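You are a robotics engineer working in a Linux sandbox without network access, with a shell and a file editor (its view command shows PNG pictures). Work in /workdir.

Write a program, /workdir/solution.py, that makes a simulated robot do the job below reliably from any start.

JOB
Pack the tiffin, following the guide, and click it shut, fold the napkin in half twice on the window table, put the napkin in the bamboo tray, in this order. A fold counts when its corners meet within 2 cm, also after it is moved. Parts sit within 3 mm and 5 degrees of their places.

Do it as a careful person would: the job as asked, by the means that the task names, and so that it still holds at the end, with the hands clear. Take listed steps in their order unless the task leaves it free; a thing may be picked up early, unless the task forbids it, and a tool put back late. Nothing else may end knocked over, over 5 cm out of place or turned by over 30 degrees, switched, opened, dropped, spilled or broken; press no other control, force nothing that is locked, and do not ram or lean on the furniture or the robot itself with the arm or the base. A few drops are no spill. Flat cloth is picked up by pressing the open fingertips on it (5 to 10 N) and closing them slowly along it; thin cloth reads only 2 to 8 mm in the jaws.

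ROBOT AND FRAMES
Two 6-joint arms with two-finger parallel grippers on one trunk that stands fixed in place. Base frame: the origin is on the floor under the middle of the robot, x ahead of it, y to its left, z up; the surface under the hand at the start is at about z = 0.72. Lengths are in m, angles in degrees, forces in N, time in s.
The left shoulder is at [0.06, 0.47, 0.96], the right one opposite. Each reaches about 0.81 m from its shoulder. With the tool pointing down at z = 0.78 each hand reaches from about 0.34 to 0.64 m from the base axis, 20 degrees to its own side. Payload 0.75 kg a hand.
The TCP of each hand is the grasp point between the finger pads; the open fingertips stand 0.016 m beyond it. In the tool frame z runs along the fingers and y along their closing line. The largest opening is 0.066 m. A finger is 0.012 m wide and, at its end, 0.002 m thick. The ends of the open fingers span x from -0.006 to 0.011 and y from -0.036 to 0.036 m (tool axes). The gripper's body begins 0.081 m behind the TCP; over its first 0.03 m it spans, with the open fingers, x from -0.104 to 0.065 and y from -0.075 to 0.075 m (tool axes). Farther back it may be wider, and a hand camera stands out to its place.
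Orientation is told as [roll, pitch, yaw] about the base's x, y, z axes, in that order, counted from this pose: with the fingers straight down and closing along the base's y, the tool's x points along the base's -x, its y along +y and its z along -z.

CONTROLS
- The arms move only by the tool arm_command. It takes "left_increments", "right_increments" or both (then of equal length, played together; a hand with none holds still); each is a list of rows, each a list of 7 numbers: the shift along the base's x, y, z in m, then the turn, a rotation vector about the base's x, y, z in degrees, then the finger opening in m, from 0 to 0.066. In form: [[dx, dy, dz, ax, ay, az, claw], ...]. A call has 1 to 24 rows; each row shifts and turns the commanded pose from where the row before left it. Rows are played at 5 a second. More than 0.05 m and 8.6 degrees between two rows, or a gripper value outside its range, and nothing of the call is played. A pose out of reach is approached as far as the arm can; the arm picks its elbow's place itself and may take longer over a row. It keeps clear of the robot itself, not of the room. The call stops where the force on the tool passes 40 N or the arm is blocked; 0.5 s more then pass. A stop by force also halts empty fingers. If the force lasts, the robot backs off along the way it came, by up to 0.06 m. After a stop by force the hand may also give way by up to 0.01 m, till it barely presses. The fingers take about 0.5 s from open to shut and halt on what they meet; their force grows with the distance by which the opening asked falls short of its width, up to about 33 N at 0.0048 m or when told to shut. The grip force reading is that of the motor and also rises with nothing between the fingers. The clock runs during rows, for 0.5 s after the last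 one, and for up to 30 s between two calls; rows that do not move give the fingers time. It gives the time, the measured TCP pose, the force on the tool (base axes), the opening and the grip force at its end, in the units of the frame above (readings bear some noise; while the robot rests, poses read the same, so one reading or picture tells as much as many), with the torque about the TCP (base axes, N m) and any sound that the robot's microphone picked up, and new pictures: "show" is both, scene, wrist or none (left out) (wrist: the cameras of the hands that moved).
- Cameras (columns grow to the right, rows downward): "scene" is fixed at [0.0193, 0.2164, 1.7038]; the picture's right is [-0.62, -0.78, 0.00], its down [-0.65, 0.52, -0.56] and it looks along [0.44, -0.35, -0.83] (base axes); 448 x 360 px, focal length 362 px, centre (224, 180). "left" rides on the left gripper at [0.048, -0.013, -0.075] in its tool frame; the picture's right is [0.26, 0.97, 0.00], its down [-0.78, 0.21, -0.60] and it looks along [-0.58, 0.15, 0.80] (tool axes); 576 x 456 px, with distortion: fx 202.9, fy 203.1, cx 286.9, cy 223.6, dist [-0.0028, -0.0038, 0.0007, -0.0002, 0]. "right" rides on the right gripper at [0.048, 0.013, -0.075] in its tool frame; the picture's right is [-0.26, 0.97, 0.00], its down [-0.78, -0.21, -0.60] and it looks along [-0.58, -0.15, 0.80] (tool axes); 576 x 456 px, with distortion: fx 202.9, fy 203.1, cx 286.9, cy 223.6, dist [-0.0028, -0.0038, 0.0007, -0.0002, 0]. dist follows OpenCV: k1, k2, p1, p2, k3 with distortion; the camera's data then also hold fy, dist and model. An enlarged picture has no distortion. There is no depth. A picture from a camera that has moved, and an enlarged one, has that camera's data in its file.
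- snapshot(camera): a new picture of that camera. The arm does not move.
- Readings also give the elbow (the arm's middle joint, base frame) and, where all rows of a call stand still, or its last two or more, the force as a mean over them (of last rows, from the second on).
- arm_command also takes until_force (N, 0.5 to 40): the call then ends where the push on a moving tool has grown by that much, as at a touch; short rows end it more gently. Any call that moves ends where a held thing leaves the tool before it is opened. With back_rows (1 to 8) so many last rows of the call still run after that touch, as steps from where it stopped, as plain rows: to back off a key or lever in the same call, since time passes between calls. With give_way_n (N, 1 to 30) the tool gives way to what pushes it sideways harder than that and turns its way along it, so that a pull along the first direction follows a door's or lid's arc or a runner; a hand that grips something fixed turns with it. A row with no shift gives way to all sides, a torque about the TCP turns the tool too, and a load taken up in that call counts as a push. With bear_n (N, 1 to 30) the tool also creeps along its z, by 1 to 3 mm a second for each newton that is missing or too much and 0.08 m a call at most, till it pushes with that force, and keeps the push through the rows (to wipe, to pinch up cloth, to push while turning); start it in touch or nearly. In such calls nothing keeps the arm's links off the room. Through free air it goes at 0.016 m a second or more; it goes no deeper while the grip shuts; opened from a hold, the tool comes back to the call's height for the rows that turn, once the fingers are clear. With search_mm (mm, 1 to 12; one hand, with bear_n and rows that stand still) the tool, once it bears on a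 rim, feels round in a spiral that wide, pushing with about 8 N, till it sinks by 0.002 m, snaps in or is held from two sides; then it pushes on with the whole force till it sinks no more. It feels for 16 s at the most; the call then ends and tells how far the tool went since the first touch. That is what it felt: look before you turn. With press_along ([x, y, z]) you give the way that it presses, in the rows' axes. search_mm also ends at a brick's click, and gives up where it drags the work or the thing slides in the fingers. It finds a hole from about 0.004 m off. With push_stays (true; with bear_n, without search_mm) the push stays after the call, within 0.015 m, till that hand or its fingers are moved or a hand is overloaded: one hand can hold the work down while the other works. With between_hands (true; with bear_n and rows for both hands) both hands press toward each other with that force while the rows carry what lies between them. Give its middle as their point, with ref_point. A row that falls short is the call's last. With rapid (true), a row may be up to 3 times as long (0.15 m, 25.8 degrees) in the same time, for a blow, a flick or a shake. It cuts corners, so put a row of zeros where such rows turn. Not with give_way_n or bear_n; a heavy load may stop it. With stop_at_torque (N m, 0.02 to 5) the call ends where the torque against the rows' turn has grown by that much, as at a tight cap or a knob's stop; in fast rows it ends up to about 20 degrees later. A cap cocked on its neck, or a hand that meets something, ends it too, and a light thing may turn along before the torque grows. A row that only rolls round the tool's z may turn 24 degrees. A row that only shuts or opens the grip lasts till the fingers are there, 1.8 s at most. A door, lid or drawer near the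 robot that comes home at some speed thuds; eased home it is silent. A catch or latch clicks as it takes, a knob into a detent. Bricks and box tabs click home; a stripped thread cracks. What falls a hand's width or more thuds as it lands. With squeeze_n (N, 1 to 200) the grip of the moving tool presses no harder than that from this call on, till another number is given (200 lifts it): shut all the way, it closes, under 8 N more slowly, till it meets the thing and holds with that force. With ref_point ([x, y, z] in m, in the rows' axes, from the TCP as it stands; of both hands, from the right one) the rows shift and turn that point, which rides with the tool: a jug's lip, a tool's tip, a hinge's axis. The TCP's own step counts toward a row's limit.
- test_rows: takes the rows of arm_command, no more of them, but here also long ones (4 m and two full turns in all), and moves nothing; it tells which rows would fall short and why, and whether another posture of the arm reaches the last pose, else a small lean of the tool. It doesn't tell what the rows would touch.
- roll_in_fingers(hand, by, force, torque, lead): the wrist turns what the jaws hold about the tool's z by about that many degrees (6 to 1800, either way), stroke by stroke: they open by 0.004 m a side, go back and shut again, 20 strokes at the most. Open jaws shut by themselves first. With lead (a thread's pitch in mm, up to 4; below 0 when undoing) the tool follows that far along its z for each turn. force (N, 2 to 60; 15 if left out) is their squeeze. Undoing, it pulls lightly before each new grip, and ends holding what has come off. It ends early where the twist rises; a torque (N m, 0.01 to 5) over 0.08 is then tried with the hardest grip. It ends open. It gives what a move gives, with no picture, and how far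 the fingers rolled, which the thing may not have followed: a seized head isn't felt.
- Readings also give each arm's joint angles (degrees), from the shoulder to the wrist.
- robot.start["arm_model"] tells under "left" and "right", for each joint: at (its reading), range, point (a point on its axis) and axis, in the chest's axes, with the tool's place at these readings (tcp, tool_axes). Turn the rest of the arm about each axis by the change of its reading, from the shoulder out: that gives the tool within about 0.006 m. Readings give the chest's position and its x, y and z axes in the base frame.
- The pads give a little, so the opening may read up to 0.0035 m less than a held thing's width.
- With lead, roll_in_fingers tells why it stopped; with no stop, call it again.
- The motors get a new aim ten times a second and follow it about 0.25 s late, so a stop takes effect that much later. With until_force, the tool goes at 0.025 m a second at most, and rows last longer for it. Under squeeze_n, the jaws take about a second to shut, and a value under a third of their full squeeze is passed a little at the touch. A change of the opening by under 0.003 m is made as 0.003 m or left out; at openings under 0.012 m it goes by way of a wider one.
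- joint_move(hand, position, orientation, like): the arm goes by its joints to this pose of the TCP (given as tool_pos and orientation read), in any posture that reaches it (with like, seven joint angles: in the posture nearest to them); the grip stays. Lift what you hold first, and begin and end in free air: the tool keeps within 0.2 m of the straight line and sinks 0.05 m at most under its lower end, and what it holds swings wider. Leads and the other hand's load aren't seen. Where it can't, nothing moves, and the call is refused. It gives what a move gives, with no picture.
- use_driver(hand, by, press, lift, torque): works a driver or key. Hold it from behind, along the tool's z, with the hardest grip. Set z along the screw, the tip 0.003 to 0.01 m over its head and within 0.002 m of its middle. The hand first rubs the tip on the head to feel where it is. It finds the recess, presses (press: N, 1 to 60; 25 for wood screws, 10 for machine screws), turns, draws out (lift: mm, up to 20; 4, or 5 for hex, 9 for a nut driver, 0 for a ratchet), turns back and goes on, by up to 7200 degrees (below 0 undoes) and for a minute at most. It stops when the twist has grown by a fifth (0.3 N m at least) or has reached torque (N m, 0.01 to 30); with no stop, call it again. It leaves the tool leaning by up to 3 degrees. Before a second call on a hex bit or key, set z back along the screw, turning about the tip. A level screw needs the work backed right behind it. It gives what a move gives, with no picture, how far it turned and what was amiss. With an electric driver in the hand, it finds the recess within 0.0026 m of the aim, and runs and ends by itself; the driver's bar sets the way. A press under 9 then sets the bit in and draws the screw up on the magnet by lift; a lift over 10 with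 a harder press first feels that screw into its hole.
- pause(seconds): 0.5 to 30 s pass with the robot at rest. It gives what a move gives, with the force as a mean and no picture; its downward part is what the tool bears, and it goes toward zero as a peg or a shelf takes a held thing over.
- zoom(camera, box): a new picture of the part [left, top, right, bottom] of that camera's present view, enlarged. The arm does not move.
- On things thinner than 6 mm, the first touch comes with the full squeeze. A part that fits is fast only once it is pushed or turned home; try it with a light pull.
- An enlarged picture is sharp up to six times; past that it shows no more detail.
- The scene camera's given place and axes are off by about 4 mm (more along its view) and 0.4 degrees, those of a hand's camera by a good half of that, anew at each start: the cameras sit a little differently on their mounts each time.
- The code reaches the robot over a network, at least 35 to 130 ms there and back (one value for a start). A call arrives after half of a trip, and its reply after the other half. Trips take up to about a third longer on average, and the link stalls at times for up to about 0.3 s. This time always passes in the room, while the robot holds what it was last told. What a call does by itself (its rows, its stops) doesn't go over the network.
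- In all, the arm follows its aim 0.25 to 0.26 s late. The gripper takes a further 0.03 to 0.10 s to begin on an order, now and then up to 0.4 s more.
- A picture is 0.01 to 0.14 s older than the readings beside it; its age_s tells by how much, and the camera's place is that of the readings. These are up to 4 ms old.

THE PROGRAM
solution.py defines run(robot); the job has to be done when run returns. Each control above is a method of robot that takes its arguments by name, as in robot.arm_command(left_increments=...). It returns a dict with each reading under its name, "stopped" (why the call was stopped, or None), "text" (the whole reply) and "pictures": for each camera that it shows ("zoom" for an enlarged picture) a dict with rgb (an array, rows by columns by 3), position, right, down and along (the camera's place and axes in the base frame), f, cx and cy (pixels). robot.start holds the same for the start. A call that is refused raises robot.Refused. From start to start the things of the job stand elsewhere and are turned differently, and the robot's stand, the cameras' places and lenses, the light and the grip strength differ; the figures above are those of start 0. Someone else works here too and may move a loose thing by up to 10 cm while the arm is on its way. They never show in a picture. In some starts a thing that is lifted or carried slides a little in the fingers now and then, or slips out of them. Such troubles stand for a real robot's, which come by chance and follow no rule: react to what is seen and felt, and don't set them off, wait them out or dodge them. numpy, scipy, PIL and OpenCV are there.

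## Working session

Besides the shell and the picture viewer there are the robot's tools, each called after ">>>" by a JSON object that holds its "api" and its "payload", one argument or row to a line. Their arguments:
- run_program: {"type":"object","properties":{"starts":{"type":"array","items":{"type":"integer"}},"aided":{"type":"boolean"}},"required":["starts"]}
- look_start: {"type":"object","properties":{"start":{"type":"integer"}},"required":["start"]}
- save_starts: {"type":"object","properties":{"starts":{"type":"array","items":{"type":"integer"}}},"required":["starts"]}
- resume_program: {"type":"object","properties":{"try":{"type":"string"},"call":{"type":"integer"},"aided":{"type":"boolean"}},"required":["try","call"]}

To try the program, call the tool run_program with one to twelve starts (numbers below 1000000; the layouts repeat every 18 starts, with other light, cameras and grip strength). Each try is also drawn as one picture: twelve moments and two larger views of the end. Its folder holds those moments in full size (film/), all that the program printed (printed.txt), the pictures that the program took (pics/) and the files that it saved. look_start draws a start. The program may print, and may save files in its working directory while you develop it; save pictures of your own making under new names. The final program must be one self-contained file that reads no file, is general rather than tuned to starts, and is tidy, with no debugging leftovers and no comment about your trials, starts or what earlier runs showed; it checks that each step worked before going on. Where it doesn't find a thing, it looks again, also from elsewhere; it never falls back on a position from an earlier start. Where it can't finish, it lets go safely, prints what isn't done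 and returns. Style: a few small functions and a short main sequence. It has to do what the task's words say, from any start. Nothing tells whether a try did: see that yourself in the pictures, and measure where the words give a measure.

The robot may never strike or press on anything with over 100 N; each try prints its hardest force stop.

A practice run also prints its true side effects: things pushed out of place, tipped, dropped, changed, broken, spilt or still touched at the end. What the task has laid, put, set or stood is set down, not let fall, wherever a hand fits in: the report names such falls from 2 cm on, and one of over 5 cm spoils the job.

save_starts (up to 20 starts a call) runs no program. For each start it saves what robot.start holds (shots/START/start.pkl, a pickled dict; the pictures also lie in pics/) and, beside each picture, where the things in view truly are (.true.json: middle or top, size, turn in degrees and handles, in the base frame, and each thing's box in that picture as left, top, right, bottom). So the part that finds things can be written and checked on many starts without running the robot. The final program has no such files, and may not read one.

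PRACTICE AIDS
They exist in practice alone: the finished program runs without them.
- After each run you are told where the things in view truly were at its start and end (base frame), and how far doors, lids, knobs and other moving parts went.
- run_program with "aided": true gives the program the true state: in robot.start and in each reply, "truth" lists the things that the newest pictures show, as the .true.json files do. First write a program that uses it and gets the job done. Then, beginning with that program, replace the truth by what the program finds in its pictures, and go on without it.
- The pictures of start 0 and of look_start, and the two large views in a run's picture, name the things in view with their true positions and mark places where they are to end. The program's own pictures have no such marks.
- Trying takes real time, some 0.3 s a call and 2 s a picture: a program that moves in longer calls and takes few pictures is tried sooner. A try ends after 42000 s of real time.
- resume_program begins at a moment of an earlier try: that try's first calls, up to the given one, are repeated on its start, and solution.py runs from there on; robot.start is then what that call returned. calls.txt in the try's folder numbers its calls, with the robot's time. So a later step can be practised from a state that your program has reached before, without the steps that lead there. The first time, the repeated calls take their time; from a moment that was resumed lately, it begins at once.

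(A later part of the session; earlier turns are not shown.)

```bash
cd /workdir; sed -i 's/0.025, 0.021, 0.013, 0.07 /0.025, 0.021, 0.013, 0.067 /' src/70_napkin.py; cat src/60_tiffin.py
```

```text
# ---------------------------------------------------------------- handling

# wall: how far from its middle a thing is pinched; level: the fingertips' height over its origin;
# widths: what the jaws read on it; squeeze: the force to hold it with; lean: the best lean of the hand;
# play: how far it may sit from where it was taken, in tool axes (three shifts and three turns).
Grip = namedtuple("Grip", "wall level openings widths squeeze lean play")
TIN_GRIP = Grip(0.055, -0.024, (0.024, 0.014), (0.001, 0.008), 200, 0, (0.01, 0.01, 0.002, 0.02, 0.02, 0.02))
GRIPS = {
    "red tin": TIN_GRIP, "green tin": TIN_GRIP,
    "lid": Grip(0, 0.009, (0.045,), (0.014, 0.030), 200, 0, (0.01, 0.001, 0.002, 0.01, 0.03, 0.01)),
    "roti": Grip(0, -0.001, (0.038, 0.030), (0.014, 0.027), 8, 0, (0.01, 0.001, 0.0003, 0.002, 0.005, 0.01)),
    "laddoo": Grip(0, -0.002, (0.054, 0.043), (0.028, 0.040), 8, 0.26, (0.01, 0.0005, 0.002, 0.01, 0.01, 0.01)),
}


def hand_points(opening):
    """Points on the fingers, the gripper's body and the cameras in tool axes, and the room that each needs."""
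    fingers = [(0.004 + x * (0.006 + 0.3 * up), side * (opening / 2 + y * (0.002 + 0.3 * up)), 0.016 - up)
               for up in np.arange(0, 0.08, 0.006) for x in (-1, 0, 1) for y in (0, 1) for side in (-1, 1)]
    body = [(x, y, z) for x in np.linspace(-0.104, 0.065, 9) for y in np.linspace(-0.075, 0.075, 7) for z in (-0.081, -0.11)]
    body += [(x, y, z) for x, z in ((0.065, -0.07), (0.035, -0.06), (-0.16, -0.13)) for y in (-0.02, 0.01, 0.04)]
    return np.array(fingers + body), np.r_[np.zeros(len(fingers)), np.full(len(body), 0.005)]


def room(bench, thing, pose, opening):
    """The least gap between the hand at a pose and all but this thing."""
    points, needs = hand_points(opening)
    points = pose[0] + points @ pose[1].T
    gaps = [other.distance(points) for other in bench.things if other is not thing and gap(other.pos, pose[0]) < 0.3]
    local, own = [(p - at(bench.board, TABLE_Z)) @ turn(bench.board[2] * UP) for p in (points, thing.pos)]
    foot = max(0.195, own[0] + 0.03)                                  # the guide leans back behind the board
    gaps += [0.87 * (foot + 0.55 * local[:, 2] - local[:, 0]), local[:, 2]]
    return (np.min(gaps, 0) - needs).min()


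def away(rot):
    """The way by which a hand comes and goes: along its fingers, but steeper if they lean far."""
    return unit(UP - rot[2, 1] * rot[:, 1] - rot[:, 2])


def feasible(bench, thing, pose, opening):
    """Whether the hand can come to a pose, touching nothing but with the very fingertips."""
    way = [(pose[0] + back * away(pose[1]), pose[1]) for back in (0, 0.02, 0.05, 0.09)]
    return (all(room(bench, thing, step, opening) > least for step, least in zip(way, (-0.004, 0, 0, 0)))
            and all(bench.arm.posture(*step, 0.02) is not None for step in way))


def inner_pose(food, point, yaw, tin):
    """The hand's orientation at a point in a tin: it leans clear of the wall."""
    outward, share = bearing(point - tin.pos), min(1.0, gap(point, tin.pos) / 0.022)
    if food.kind == "roti":
        return hand_pose(wrap(yaw, np.pi), 0.07 * share, outward)
    return hand_pose(outward, GRIPS[food.kind].lean * share, outward)


def plan_grasp(bench, thing, goal=None):
    """The best pose and opening to take a thing, or None; with a goal, such that it can be set down level there."""
    arm, grip, plans = bench.arm, GRIPS[thing.kind], []
    for tin in bench.things:
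        if tin.kind.endswith("tin") and thing in bench.contents(tin):
            return *tip_pose(thing.pos + grip.level * UP, inner_pose(thing, thing.pos, thing.yaw, tin)), grip.openings[-1]
    yaws = thing.yaw + np.arange(0, 2 * np.pi, np.pi if thing.kind == "roti" else np.pi / 10)
    leans = np.arange(0, 0.25 if goal is not None and thing.kind == "roti" else 0.95, 0.1)
    for yaw, wall, lean in product(yaws, {grip.wall, -grip.wall}, leans):
        tip = thing.pos + wall * heading(yaw + np.pi / 2) + grip.level * UP
        for side in (0,) if not lean else np.arange(4) * np.pi / 2 if thing.small and lean < 0.45 else (0, np.pi):
            pose, tilt = tip_pose(tip, hand_pose(yaw, lean, yaw + side)), gap(lean * heading(side), (grip.lean, 0))
            twist = abs(wrap(yaw - bearing(tip - arm.shoulder))) + 0.5 * abs(wrap(yaw - bearing(-arm.rot[:, 0])))
            plans += [(min(room(bench, thing, pose, opening), 0.006) + 0.15 * opening - 0.012 * tilt - 0.0006 * twist, pose, opening)
                      for opening in grip.openings]
    for _, (pos, rot), opening in sorted(plans, key=lambda plan: -plan[0]):
        arrives = goal is None or thing.small or arm.posture(pos + goal - thing.pos + 0.03 * UP, rot, 0.06) is not None
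        if arrives and feasible(bench, thing, (pos, rot), opening):
            return pos, rot, opening
    return None


def travel(bench, pos, rot):
    """Go up, across above everything, and down to a pose."""
    arm, height = bench.arm, max(thing.pos[2] + thing.shape.top for thing in bench.things) + 0.055
    if gap(arm.pos, pos) > 0.04 or np.linalg.norm(turn_between(arm.rot, rot)) > 0.3:
        if arm.tip[2] < height - 0.015:
            arm.move(*arm.reaching(at(arm.tip, height), arm.rot))
        arm.move(*arm.reaching(at(pos + rot @ TIP, max(height, (pos + rot @ TIP)[2])), rot))
    arm.move(pos, rot, within=0.002)


def look_down(bench, point, height, turned=0.0):
    """A view from the hand's camera, set right above a point."""
    arm, yaw = bench.arm, bearing(point - bench.arm.shoulder) + turned
    spot = arm.shoulder + limited(at(point + 0.005 * heading(yaw) - arm.shoulder, 0), 0.62)
    arm.opening = OPEN
    travel(bench, *arm.reaching(at(spot, height), hand_pose(yaw)))
    return look(arm)


def recover(bench, thing):
    """Look for a thing from above: round where it was, and then all over the board."""
    height = max(other.pos[2] + other.shape.top for other in bench.things) + 0.1
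    views = [look_down(bench, thing.pos, height, turned) for turned in (0, 1.2)]
    sighting = bench.seek(thing, views, 0.2)
    if not sighting:
        sighting = bench.seek(thing, views + survey_board(bench.arm, bench.board), 0.5)
    if not sighting:
        raise Trouble(f"the {thing.kind} is not to be found")
    bench.update(thing, sighting)


def inspect(bench, tin, *foods):
    """Look straight down on a tin, and see where it and these things in it are."""
    view = look_down(bench, tin.pos, tin.pos[2] + 0.055)
    for thing in (tin, *foods):
        if not bench.confirm(thing, view):
            recover(bench, thing)
    DEBUG("inspect", (tin, *foods))


class Hold:
    """A thing in the fingers, and where it sits in them."""

    def __init__(self, arm, thing):
        self.arm, self.thing, self.grip = arm, thing, GRIPS[thing.kind]
        self.pos, self.rot = (thing.pos - arm.pos) @ arm.rot, arm.rot.T @ thing.rot
        self.pos[1], self.upright = np.sign(self.pos[1]) * self.grip.wall, arm.rot

    def firm(self):
        return self.grip.widths[0] < self.arm.width < self.grip.widths[1]

    def check(self):
        if not self.firm():
            raise Mishap(f"the {self.thing.kind} is not in the fingers")

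    def measure(self):
        """Look where it sits now; give the view, with the thing blotted out."""
        self.check()
        view = look(self.arm)
        seen = Thing(self.thing.kind, view.from_tool(self.pos))
        seen.rot = view.tool @ self.rot
        if seen.fit([view], np.array(self.grip.play), view.tool).support > 0.2:
            self.pos = (seen.pos - view.tcp) @ view.tool
        DEBUG("held", self, seen)
        view.hide(np.vstack([seen.points(), seen.points() - (not seen.small) * seen.shape.height * UP]), 4)
        return view

    def pose(self, goal, rot):
        """The hand's pose, turned so, that brings the thing's foot to where it stands at goal."""
        return goal - rot @ self.pos + limited(self.thing.shape.height * at(rot @ self.rot @ UP, 0), 0.003), rot


def take(bench, thing, pos, rot, opening):
    """Go to a thing, see that it is still there, and lift it; tell whether it was."""
    arm, grip = bench.arm, GRIPS[thing.kind]
    arm.opening = opening
    for rise in (0.05, 0.0):
        planned, yaw = thing.pos, thing.yaw
        travel(bench, pos + (rise + thing.shape.top - grip.level + 0.012) * away(rot), rot)
        if not bench.confirm(thing, look(arm)):
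            recover(bench, thing)
            return False
        spin = (thing.kind == "roti") * wrap(thing.yaw - yaw, np.pi)
        if gap(thing.pos, planned) > 0.008 or abs(spin) > 0.15:
            return False
        pos, rot = thing.pos + turn(spin * UP) @ (pos - planned), turn(spin * UP) @ rot
    arm.move(pos + 0.012 * away(rot), rot, step=0.012, within=0.0015)
    arm.move(pos, rot, step=0.006, within=0.0012)
    arm.grip(0.0, squeeze_n=grip.squeeze)
    bench.hold = Hold(arm, thing)
    DEBUG("gripped", bench.hold, pos)
    arm.move(pos + 0.04 * away(rot), rot, step=0.012)
    bench.hold.check()
    return True


def set_down(bench, goal, rot, clear, opening, drop=-0.002, shake=0.0):
    """Lower the held thing from so far above its goal, shake it into its seat, open the fingers and draw them out."""
    arm, hold = bench.arm, bench.hold
    pos, rot = hold.pose(goal, rot)
    arm.move(pos + clear * UP, rot, step=0.012, within=0.001)
    arm.move(pos + max(drop, 0.003) * UP, rot, step=0.005, within=0.0008)
    if drop < 0.003:
        arm.move(pos + drop * UP, rot, step=0.003)
    if shake:
        arm.follow([(pos + drop * UP + shift, rot) for shift in [*ring(shake, 0, 10), shake * heading(0), 0, 0]])
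    hold.check()
    DEBUG("down", hold, pos)
    bench.hold, hold.thing.pos, hold.thing.rot = None, goal, turn(bearing(rot @ hold.rot[:, 0]) * UP)
    arm.grip(opening, 3)
    DEBUG("open", hold, pos)
    arm.follow([(pos + drop * UP + rise * away(rot), rot) for rise in (0.003, 0.006, 0.01, 0.015, 0.022, 0.032, 0.045, 0.06)])


def free_spots(bench, thing):
    """Places on the board in easy reach: first the near ones with room all round."""
    xs, ys = (np.linspace(-half, half, int(half / 0.01)) for half in BOARD_HALF - thing.shape.radius - 0.03)
    grid = on_board(bench.board, np.array([(x, y, BOARD_Z) for x in xs for y in ys]))
    spots = np.array([spot for spot in grid if 0.33 < gap(spot, bench.arm.shoulder) < (0.61 if thing.small else 0.53)])
    others = [other for other in bench.things if other is not thing and other not in bench.contents(thing)]
    roomy = np.minimum(np.min([other.distance(spots) for other in others], 0), thing.shape.radius + 0.07)
    return spots[np.argsort(0.05 * np.linalg.norm(spots - thing.pos, axis=1) - roomy)], others


def put_aside(bench):
    """Set the held thing down on a free part of the board, so that it stands level."""
    hold, shoulder = bench.hold, bench.arm.shoulder
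    for spot in free_spots(bench, hold.thing)[0]:
        goal = spot + hold.thing.shape.height * UP
        rot = turn(hold.thing.small * wrap(bearing(goal - shoulder) - bearing(hold.thing.pos - shoulder)) * UP) @ hold.upright
        rot = hand_pose(bearing(goal - shoulder)) if hold.thing.kind == "laddoo" else rot
        if feasible(bench, hold.thing, hold.pose(goal, rot), hold.grip.openings[0]):
            travel(bench, *hold.pose(goal + 0.03 * UP, rot))
            return set_down(bench, goal, rot, 0.012, hold.grip.openings[0])
    raise Trouble(f"there is no room to put down the {hold.thing.kind}")


def drag_stack(bench, tin, thing):
    """Pinch the top tin's rim and draw the stack away from a thing."""
    arm, (spots, others) = bench.arm, free_spots(bench, tin)
    for spot in spots:
        way = at(tin.pos, BOARD_Z) + np.linspace(0.1, 1, 10)[:, None] * at(spot - tin.pos, 0)
        if gap(spot, tin.pos) < 0.14 and gap(spot, thing.pos) > gap(tin.pos, thing.pos) + 0.03 and min(other.distance(way).min() for other in others) > TIN_RADIUS:
            break
    else:
        raise Trouble("there is no room to move the tiffin to")
    shift, arm.opening = at(spot - tin.pos, 0), 0.024
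    pos, rot = tip_pose(tin.pos + 0.055 * unit(shift) - 0.012 * UP, hand_pose(wrap(bearing(shift) + np.pi / 2, np.pi)))
    travel(bench, pos + 0.025 * UP, rot)
    arm.move(pos, rot, step=0.008, within=0.002)
    arm.grip(0.0, squeeze_n=200)
    arm.move(pos + shift, rot, step=0.005)
    arm.grip(0.024, 2)
    arm.move(arm.pos + 0.05 * UP, step=0.01)
    bench.update(tin, Thing(tin.kind, tin.pos + shift))
    inspect(bench, tin)


def fetch(bench, thing, goal, stack):
    """Get a thing into the fingers; where it is hard to get at, look again, and move it or the stack."""
    sure = False
    for _ in range(8):
        if bench.hold:
            return bench.hold
        if plan := plan_grasp(bench, thing, goal):
            take(bench, thing, *plan)
        elif not sure:
            recover(bench, thing)
        elif plan := plan_grasp(bench, thing):
            if take(bench, thing, *plan):
                put_aside(bench)
        elif stack.kind != "yellow tin" and gap(stack.pos, thing.pos) < 0.25:
            drag_stack(bench, stack, thing)
        else:
            break
        sure = not plan
    raise Mishap(f"the {thing.kind} cannot be taken")


def regain(bench):
    """After a mishap: go up, and if the held thing has got away, look for it."""
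    arm, hold = bench.arm, bench.hold
    arm.grip(arm.opening, 2)
    below = arm.pos + arm.rot @ hold.pos if hold else None
    arm.move(*arm.reaching(arm.tip - 0.04 * arm.rot[:, 2], arm.rot))
    if hold and not hold.firm():
        bench.hold, thing = None, hold.thing
        thing.pos = at(below, BOARD_Z + thing.shape.height)
        recover(bench, thing)


def persist(step, bench, thing, *place):
    """Repeat a step till it is seen to have worked."""
    for _ in range(6):
        try:
            if step(bench, thing, *place):
                return
        except Mishap as mishap:
            print(f"{thing.kind}: {mishap}; trying again")
            regain(bench)
    raise Trouble(f"the {thing.kind} is not in its place")


# ---------------------------------------------------------------- the tiffin

# Per piece: its place in the tin, in the board's axes, and how high over its middle the fingertips have to stay.
ROTI_SLOTS = [(0, 0.024, -0.005), (0, -0.024, -0.005), (0, 0, 0.01)]
LADDOO_SLOTS = [(0.0195 * x, 0.0195 * y, 0.001) for x, y in ((1, -1), (-1, 1), (1, 1), (-1, -1))]


def seat(tier, base):
    """Where a tin or the lid sits on the tin below it."""
    return base.pos + (tier.shape.height - NESTING) * UP


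def press_home(bench, tier):
    """Press on the middle of a tin's floor, or on the lid's knob; tell whether it is heard to catch."""
    arm, outward = bench.arm, unit(at(tier.pos - bench.arm.shoulder, 0))
    level = tier.pos[2] + (tier.shape.top if tier.kind == "lid" else FLOOR - tier.shape.height)
    down = -UP - 0.25 * outward                 # the soft arm would slide outward under a push straight down
    arm.opening = 0.008
    pos, rot = arm.reaching(at(tier.pos, level), hand_pose(bearing(outward)))
    travel(bench, pos + 0.006 * UP, rot)
    for force in (8, 16, 23, 30):
        reply = play({arm: [[0] * 6 + [arm.opening]] * 7}, bear_n=force, press_along=list(unit(down)))
        DEBUG("press", force, pos)
        if "heard: snap" in reply["text"]:
            break
    for _ in range(6):
        if arm.pos[2] < pos[2] + 0.02:
            play({arm: [[*(-0.008 * down), 0, 0, 0, arm.opening]] * 4})
    return "heard: snap" in reply["text"]


def stack(bench, tier, base):
    """Set a tin or the lid on the top tin and press it home."""
    hold = fetch(bench, tier, seat(tier, base), base)
    rot = hand_pose(bearing(base.pos - bench.arm.shoulder))
    aside = rot @ ([0.02, -0.14, 0.06] if hold.pos[1] >= 0 else [0, 0.12, 0.06])     # from here the base is in sight
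    travel(bench, *bench.arm.reaching(hold.pose(seat(tier, base) - aside, rot)[0] + rot @ TIP, rot))
    if not bench.confirm(base, hold.measure()):
        put_aside(bench)
        recover(bench, base)
        return False
    bench.arm.move(*hold.pose(seat(tier, base) + 0.035 * UP, hold.upright))
    hold.measure()
    set_down(bench, seat(tier, base), hold.upright, 0.012, hold.grip.openings[-1], shake=0.003)
    inspect(bench, tier)
    if gap(tier.pos, base.pos) > 0.006 or not press_home(bench, tier):
        return False
    bench.things = [thing for thing in bench.things if thing is tier or gap(thing.pos, tier.pos) > 0.05]
    return True


def pack(bench, food, tin, slot):
    """Lay a roti or a laddoo at its place in a tin."""
    offset, yaw = turn(bench.board[2] * UP) @ at(slot, food.shape.height + FLOOR - tin.shape.height), bench.board[2]
    hold = fetch(bench, food, tin.pos + offset, tin)
    rot, planned = inner_pose(food, tin.pos + offset, yaw, tin), tin.pos
    travel(bench, *hold.pose(tin.pos + 0.055 * UP, rot))
    if not bench.confirm(tin, hold.measure()):
        put_aside(bench)
        recover(bench, tin)
    if not bench.hold or gap(tin.pos, planned) > 0.008:
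        return False
    drop = np.clip(slot[2] + TIP[2] - hold.pos[2], 0, 0.015)
    set_down(bench, tin.pos + offset, rot, food.shape.height + food.shape.top, hold.grip.openings[-1], drop)
    inspect(bench, tin, food)
    food.tries += 1
    return gap(food.pos, tin.pos + offset) < (0.003 if food.tries < 3 and any(slot[:2]) else 0.012)


def next_food(bench, kind, tin):
    """The nearest loose piece that is easy to take."""
    loose = sorted(set(bench.all(kind)) - set(bench.contents(tin)), key=lambda food: gap(food.pos, bench.arm.shoulder))
    return next((food for food in loose if plan_grasp(bench, food, tin.pos)), loose[0])


def pack_tiffin(bench):
    """Follow the guide: the red tin, three rotis, the green tin, four laddoos, the lid."""
    (yellow,), (red,), (green,), (lid,) = map(bench.all, ("yellow tin", "red tin", "green tin", "lid"))
    inspect(bench, yellow)
    for tin, base, kind, slots in ((red, yellow, "roti", ROTI_SLOTS), (green, red, "laddoo", LADDOO_SLOTS)):
        persist(stack, bench, tin, base)
        for slot in slots:
            persist(pack, bench, next_food(bench, kind, tin), tin, slot)
    persist(stack, bench, lid, green)
```

```bash
cd /workdir && cat t_tif.py t22.py; grep -n "def find_board" -A22 src/*.py | cut -d- -f3-
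```

```text
mm=lambda v,k=0:(np.array(v)*1e3).round(k).astype(float if k else int).tolist()
def nearest(d,t): return min(d.true(t.kind),key=lambda o:np.linalg.norm(d.thing(o).pos-t.pos))
def report(d,kinds=('red tin','roti','green tin','laddoo','lid')):
    y=np.array(d.true('yellow tin')[0]['centre']); Rm=turn(D(d.true('blue board')[0]['yaw']+90)*UP); out=[]
    for k in kinds:
        for o in d.true(k):
            e=(np.array(o['centre'])-y)@Rm
            if np.hypot(*e[:2])<.05: out.append('%s%s'%(k[:2],mm(e[:2] if k in('roti','laddoo') else e))+('y%d'%np.degrees(wrap(D(o['yaw']+90)-d.board[2],np.pi)) if k=='roti' else '')+('t%d'%o['tilt'] if o['tilt'] else ''))
    return ('Y%s '%mm(y[:2])+' '.join(out)).replace(', ',',')
def tif_hooks(d,verbose=False):
    R=d.R; p=lambda *a:print(*[str(k).replace(', ',',') for k in a],end=' ')
    def dbg(tag,*a):
        if DRY: return
        if tag=='gripped': p(a[0].thing.kind,'y%d l%d'%(np.degrees(bearing(-R.rot[:,0])),np.degrees(np.arccos(-R.rot[2,2]))),'t=%.0f'%R.reply['t'])
        if tag=='held': h=a[0]; p('held',mm(h.pos-TIP),'%.1f'%a[1].support,'t%d'%nearest(d,a[1])['tilt'])
        if tag=='confirm' and (a[1].support<.55 or gap(a[0].pos,a[1].pos)>.006): p('<%s %.2f moved %d>'%(a[0].kind,a[1].support,1e3*gap(a[0].pos,a[1].pos)))
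        if tag=='down': p('dn',mm(R.pos-a[1]))
        if verbose and tag in('down','open') and a[0].thing.kind=='laddoo': d.look(); p(tag,report(d,['laddoo']),'|')
        if tag=='press' and 'heard' in R.reply['text']: p('snap',a[0])
        if tag=='inspect':
            t=a[0]; print('seen',*[mm(((k.pos-t[0].pos)@turn(d.board[2]*UP))[:2]) for k in t[1:]],report(d,[t[-1].kind]))
    globals().update(DEBUG=dbg,nap=lambda *a:None); hook(d)
def stock(d):
    if DRY:
        tb=d.true('blue board')[0]; d.board=np.r_[tb['centre'][:2],D(tb['yaw']+90)]; Thing.fit=lambda s,*a,**k:s; Hold.firm=lambda s:True; Bench.confirm=lambda *a:True
        B=Bench(d.R,d.board); B.things=[d.thing(o) for o in d.T if o['name'] in NAME]; inner=press_home; globals()['press_home']=lambda *a:inner(*a) or True
        for t in B.things: t.pos[2]=max(t.pos[2],TABLE_Z+t.shape.height)
        inner2=take
        def tk(B,t,p,r,w): print('[%s %d w%d y%d l%d]'%(t.kind[:2],1e3*room(B,t,(p,r),w),w*1e3,np.degrees(bearing(-r[:,0])),np.degrees(np.arccos(min(1,-r[2,2])))),end=' '); return inner2(B,t,p,r,w)
        globals()['take']=tk
        if os.environ.get('MOVE'): B.all('yellow tin')[0].pos[:2]+=eval(os.environ['MOVE'])
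        return B
    B,d.V=take_stock(d.R); d.board=B.board
    for e in d.log: e['tag']='survey'
    print('stock err',mm(max(gap(t.pos,d.thing(nearest(d,t)).pos) for t in B.things))); return B
def run(robot):
    d=Dev(robot); tif_hooks(d,True)
    try:
        d.L.move(P(.3,.3,.95)); B=stock(d); pack_tiffin(B); d.R.move(P(.3,-.45,.98),hand_pose(0))
        if not DRY: d.scene(P(.52,-.46,.8),.12); print('END',report(d))
    except Trouble as e: print('TROUBLE',e)
    finally: d.save()
src/40_calib.py:32:def find_board(view):
    """The board's x, y and turn, to a centimetre or so, or None."""
    plan, found = Plan((0.5, -0.3), (0.45, 0.8), 0.005), []
    warmth, seen = plan.lay(view, view.warmth(), BOARD_Z)
    blue = seen * (warmth < -0.12)
    for yaw in np.radians(np.arange(-30, 31, 2)):
        along, across = plan.stencil(0.4, yaw)
        beyond = np.maximum(np.abs(along) - BOARD_HALF[0], np.abs(across) - BOARD_HALF[1])
        score = mean_under(blue - 0.2 * seen * (warmth > 0.1), beyond < 0) - mean_under(blue, (beyond > 0) & (beyond < 0.04))
        xy, value = plan.best(score)
        found.append((value, *xy, yaw))
    return np.array(max(found)[1:]) if max(found)[0] > 0.1 else None


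def on_board(board, points):
    return points @ turn(board[2] * UP).T + at(board, 0)


def board_marks(view, board, reach):
    """Points on the board's outline in its own axes, the pixels that show them, and their normals."""
    points, found, across = [], [], []
    warmth, tint, inside = view.warmth(), view.tints()[..., 0], view.project(at(board, BOARD_Z))
    camera = (view.pos - at(board, 0)) @ turn(board[2] * UP)
```

```bash
cd /workdir && python3 - <<'E'
s=open('src/70_napkin.py').read()
def rep(a,b):
    global s
    assert a in s,a
    s=s.replace(a,b)
a=s.index("NAPKIN, CHECKS = "); b=s.index("Box = namedtuple")
s=s[:a]+'''NAPKIN, CHECKS = 0.26, 0.028                   # its side, and the period of its pattern
TABLE_EDGE = 0.22                              # from the board's middle to the table's near edge
PRESS = dict(bear_n=9, press_along=[0, 0, -1])
LIGHT_PRESS = dict(PRESS, bear_n=4)

# The first fold: the opening for the pinch, where the crease is laid, from which way, and the path (way, height, lean).
RIDGE, FIRST_END, FIRST_WAY = 0.035, np.array([0.372, -0.005, TABLE_Z]), np.radians(-160)
BRUSH = ((-0.185, 0.145, 0.25), (-0.18, 0.13, 0.25), (-0.1, 0.105, 0.25), (-0.06, 0.085, 0.25), (-0.02, 0.055, 0.2), (0, 0.014, 0.15))

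# The second fold: its way, the hands' leans from each other, and the path that lifts the hem (backward, height, lean).
SECOND_WAY, APART = np.radians(-60), (-0.33, 0.56)
LIFT = ((0, 0.04, 0.1), (0.05, 0.1, 0.4), (0.095, 0.16, 0.7), (0.115, 0.125, 0.7), (0.107, 0.1, 0.6), (0.08, 0.07, 0.25))
STUB, INSET, SPAN = 0.021, 0.013, 0.067        # the left fingertips: from the hem, from the open edge, from the right ones

# The path that draws the napkin into the tray (from its middle, height, lean).
INTO_TRAY = ((-0.16, 0.18, 0), (-0.15, 0.127, 0), (-0.1, 0.087, 0.1), (-0.06, 0.057, 0.2), (-0.02, 0.037, 0.3),
             (0.025, 0.012, 0.4), (0.04, 0.009, 0.7))
'''+s[b:]
rep("def drape(poses, ahead, end, toward, lean):","def drape(poses, ahead, end, toward):")
rep("(begin, *_), *slope = [(end + way * heading(toward) + height * UP, spin, lean * share) for way, height, share in BRUSH]","(begin, _, lean), *slope = [(end + way * heading(toward) + height * UP, spin, lean) for way, height, lean in BRUSH]")
rep("FIRST_END, FIRST_WAY, 0.25)","FIRST_END, FIRST_WAY)")
rep("for inward, height in ((0, 0.07), (INSET, 0.038), (INSET, SET_Z)):","for inward, height, lean in ((0, 0.07, 0.25), (INSET, 0.038, 0.31), (INSET, 0.007, 0.36)):")
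rep("if height > SET_Z else way","if height > 0.01 else way")
rep("""        spot = beside(far, way, SET_Z - SHORT - height, inward)
        settle(hem_poses(left, right, spot + height * UP, way, BACK - 1.7 * (height - SET_Z)), 0.002 + height / 20)
""","""        spot = beside(far, way, -0.011 - height, inward)              # on this slope the flap neither pleats nor drags
        settle(hem_poses(left, right, spot + height * UP, way, lean), 0.002 + height / 20)
""")
rep('''    def through(*places):
        sweep({arm: [hem_poses(left, right, at(point, TABLE_Z + height), way, lean)[arm] for point, height, lean in places]
               for arm in (left, right)}, 0.015)

''','')
rep('''    through(*[(start + length * back, height, lean) for length, height, lean in LIFT])
''','''    poses = [hem_poses(left, right, at(start + length * back, TABLE_Z + height), way, lean) for length, height, lean in LIFT]
    sweep({arm: [both[arm] for both in poses] for arm in (left, right)}, 0.015)
''')
rep("in OUT:","in ((0.008, 0.007, 0.006), (0.02, 0.016, 0.01), (0.02, 0.015, 0.012)):")
rep("def overhang(arm, box, near, length):\n    \"\"\"Slide the napkin till its left end stands out past the table's edge; give","def overhang(arm, box, near, length):\n    \"\"\"Slide the napkin till its left end stands out so far past the table's edge; give")
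rep("overhang(left, box, near, OVERHANG)","overhang(left, box, near, STUB + 0.004)")
rep("def pinch_edge(arm, rot, edge, inward, depth=0.025):","def pinch_edge(arm, rot, edge, inward, depth):")
rep("arm.width < 0.003 or arm.width > 0.006\n","arm.width < 0.003 or arm.width > 0.006            # between these, the edge has doubled over\n")
rep("ASIDE * heading","0.022 * heading")
a=s.index("def hand_over"); b=s.index("def put_napkin")
s=s[:a]+'''def hand_over(left, right):
    """Lift the napkin by the held corner and pass it to the right hand, which takes all four layers beside the left."""
    start, steps = left.tip, ([0, -0.01, 0.04], [-0.02, -0.05, 0.12], [-0.02, -0.08, 0.21])
    sweep({left: [left.reaching(start + step, left.rot) for step in steps]}, 0.015)
    left.move(*tip_pose(np.array([0.4, 0.0, 0.94]), hand_pose(-np.pi / 2, 0.75, -np.pi / 2)), step=0.02, within=0.004)
    (inward, _, down), rot = left.rot.T, left.rot @ turn([0, np.pi / 2, 0])
    right.opening = OPEN
    right.move(*tip_pose(left.tip + 0.013 * down - 0.08 * inward, rot), within=0.003)
    DEBUG("see", "before", right)
    for depth, least in ((0, 0.0024), (0.01, 0.0005)):
        right.move(*tip_pose(left.tip + (0.013 + depth / 3) * down + depth * inward, rot), step=0.01, within=0.0015)
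        right.grip(0.0, 6, squeeze_n=200)
        DEBUG("passed", right)
        if right.width > least:
            left.grip(0.014, 2)
            left.move(left.pos - 0.06 * down, step=0.01)
            return park(left)
        right.grip(0.04, 2)
    raise Mishap("the napkin is not in the right hand")


'''+s[b:]
a=s.index("def stow_napkin")
s=s[:a]+'''def fetch_napkin(left, right, box, near):
    """Take the folded napkin by its four corners at the table's edge, and pass it to the right hand."""
    for _ in range(3):
        guess = box.middle
        try:
            corner, way = overhang(left, box, near, STUB + 0.007)
            guess = beside(corner, way, NAPKIN / 4, NAPKIN / 4)
            pinch_faces(left, beside(corner, way, STUB + 0.003, 0.027), way)
            return hand_over(left, right)
        except Mishap as mishap:
            start_over(left, right, mishap)
        box, _ = survey(left, guess, box.angle + 0.6 * wrap(np.pi - box.angle))
        if folds(box) != 2:
            break
    raise Trouble("the folded napkin cannot be taken")


def stow_napkin(bench):
    """Lay the held napkin in the tray, and see that it lies folded and well inside."""
    arm, (tray,) = bench.arm, bench.all("tray")
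    put_napkin(bench, tray)
    for _ in range(3):
        view = look_down(bench, tray.pos, TRAY_FLOOR + 0.17)
        bench.confirm(tray, view)
        box = Cloth([view], tray.pos, 0.11, TRAY_FLOOR + 0.004).box(tray.yaw)
        shift = at(tray.pos - box.middle, 0)
        DEBUG("in tray", box, shift)
        if folds(box) != 2:
            break
        if np.abs(box.axes @ shift).max() < 0.025:
            return
        slide_napkin(arm, arm.reaching(at(box.middle + 0.03 * unit(shift), TRAY_FLOOR), arm.rot), shift)
    raise Trouble("the napkin does not lie folded in the tray")
'''
rep('''            DEBUG("mishap", mishap)
            retire(right)
            retire(left)
''','''            start_over(left, right, mishap)
''')
rep('''def fold_napkin(''','''def start_over(left, right, mishap):
    print(f"napkin: {mishap}; trying again")
    DEBUG("mishap", mishap)
    retire(right)
    retire(left)


def fold_napkin(''')
rep('''        self.points = self.plan.xy[self.mask]
''','''        self.points = self.plan.xy[self.mask]
        if not len(self.points):
            raise Mishap("the napkin is not in sight")
''')
rep('''        if not len(points):
            raise Mishap("the napkin's far corner is not in sight")
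''','')
a=s.index("def survey(arm"); b=s.index("def hover")
s=s[:a]+'''def survey(arm, guess, near=0.0):
    """The napkin's box from two views of one hand, taken over it; and the first view."""
    arm.opening = OPEN
    for elsewhere in ([0.4, -0.05], [0.4, 0.2], [0.55, 0.1], [0.3, 0.05], [0.45, 0.1]):
        views = []
        for yaw in (0.0, -np.pi / 2):
            spot = arm.shoulder + limited(at(guess - 0.03 * heading(yaw) - arm.shoulder, 0), 0.56)
            arm.move(*arm.reaching(at(spot, TABLE_Z + 0.22), hand_pose(yaw)))
            views.append(look(arm))
        centre, guess = guess, at(elsewhere, TABLE_Z)
        with suppress(Mishap):
            box = Cloth(views, centre, 0.33).box(near)
            DEBUG("survey", box)
            if gap(box.middle, centre) < 0.08:
                return box, views[0]
            guess = box.middle
    raise Trouble("the napkin is not to be found")


'''+s[b:]
rep("def hover(poses, box, red=None):","def hover(poses, box, red):")
rep('''        if red is not None:
            shift = shift - red * stripes(view, pos + shift + rot @ TIP, red, 0.042)
        better[arm] = pos + shift, rot
''','''        better[arm] = pos + shift - red * stripes(view, pos + shift + rot @ TIP, red, 0.042), rot
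''')
rep(" if len(holds) > 1 else None))","))")
open('src/70_napkin.py','w').write(s)

s=open('src/90_main.py').read()
rep("        stow_napkin(left, bench, box, near)\n","        fetch_napkin(left, right, box, near)\n        stow_napkin(bench)\n")
rep("        undone.pop(0)\n    except","    except")
open('src/90_main.py','w').write(s)

s=open('src/55_survey.py').read()
rep('''["pictures"]["scene"]))
''','''["pictures"]["scene"]))
    if board is None:
        board = find_board(*survey_board(arm, arm.shoulder, [(0.35, 0.0, 1.05, 0, 0, OPEN)]))
    if board is None:
        raise Trouble("the board is not to be found")
''')
open('src/55_survey.py','w').write(s)

s=open('t_h.py').read()
rep("        if tag=='back':","        if tag=='in tray': return print('in tray',m(a[0].sides),m(a[1][:2]))\n        if tag=='back':")
rep("bx(P(.365,.195,.72),(.13,.13),D(111))]","bx(P(.365,.195,.72),(.13,.13),D(125)),bx(P(.36,-.32,.72),(.13,.13),0),bx(P(.36,-.28,.72),(.13,.13),0)]")
rep("pic(tag,.2); print('MISHAP',a[0]);","pic(tag,.2);")
open('t_h.py','w').write(s)
s=open('t55.py').read()
rep("stow_napkin(L,bench,fold_napkin(L,R,near),near)","fetch_napkin(L,R,fold_napkin(L,R,near),near); stow_napkin(bench)")
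open('t55.py','w').write(s)
s=open('t_common.py').read()
rep("if odd and odd[0][:25]!=s.last:","if odd and odd[0][:25]!=s.last and 'joint 2 at its end' not in odd[0]:")
open('t_common.py','w').write(s)
E
cat > t70.py <<'E'
def run(robot):
    d=Dev(robot); L,R=d.L,d.R; tif_hooks(d); inner=DEBUG
    def quiet(tag,*a):
        if tag=='confirm' and (a[1].support<.3 or gap(a[0].pos,a[1].pos)>.008) or tag=='press': inner(tag,*a)
        if tag=='gripped': print(a[0].thing.kind[:2],end=' ')
    globals().update(DEBUG=quiet,RETRIES=1)
    try:
        park(L); bench,views=take_stock(R); d.board=bench.board
        pack_tiffin(bench); calibrate_both(L,bench,views); d.board=bench.board; near=bench.board[0]-TABLE_EDGE
        print('\nTIFFIN t=%.0f'%L.reply['t'],report(d)); d.log=[]; hooks(d)
        fetch_napkin(L,R,fold_napkin(L,R,near),near); stow_napkin(bench)
    except Trouble as e: print('TROUBLE',e)
    finally: d.save()
    for A in (L,R): retire(A)
E
cat > final.sh <<'E'
#!/bin/bash
cd /workdir; cat src/[1-9]*.py | grep -v '^ *DEBUG(' > solution.py; python3 -m py_compile solution.py; python3 -m pyflakes solution.py 2>/dev/null; grep -c DEBUG solution.py; wc -l solution.py
E
chmod +x final.sh; ./final.sh; cat t_common.py t_h.py t55.py > t.py; ./build.sh t.py; DRY=1 python3 dry.py 10 | grep -v "near!" | tail -5 | cut -c1-130;  cat t_common.py t_h.py t_tif.py t70.py > t.py; ./build.sh t.py
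```

```text
0
1762 solution.py
passed l [401,0,940] q[ 44  27  83  43  47 -70] l43 r [401,-8,933] q[42 26 90 53 43 98] l47 
passed l [401,0,940] q[ 44  27  83  43  47 -70] l43 r [401,-3,924] q[42 27 89 54 42 97] l47 
laid l [311,330,950] q[ 29 -10 119   0  71  57] l0 r [338,-240,743] q[ 53  46  90 -24  78  65] l39 
stowed l [311,330,950] q[ 29 -10 119   0  71  57] l0 r [339,-200,874] q[ 55  36  79 -22  98  58] l39 
dry ok 324.60000000000025 191
```

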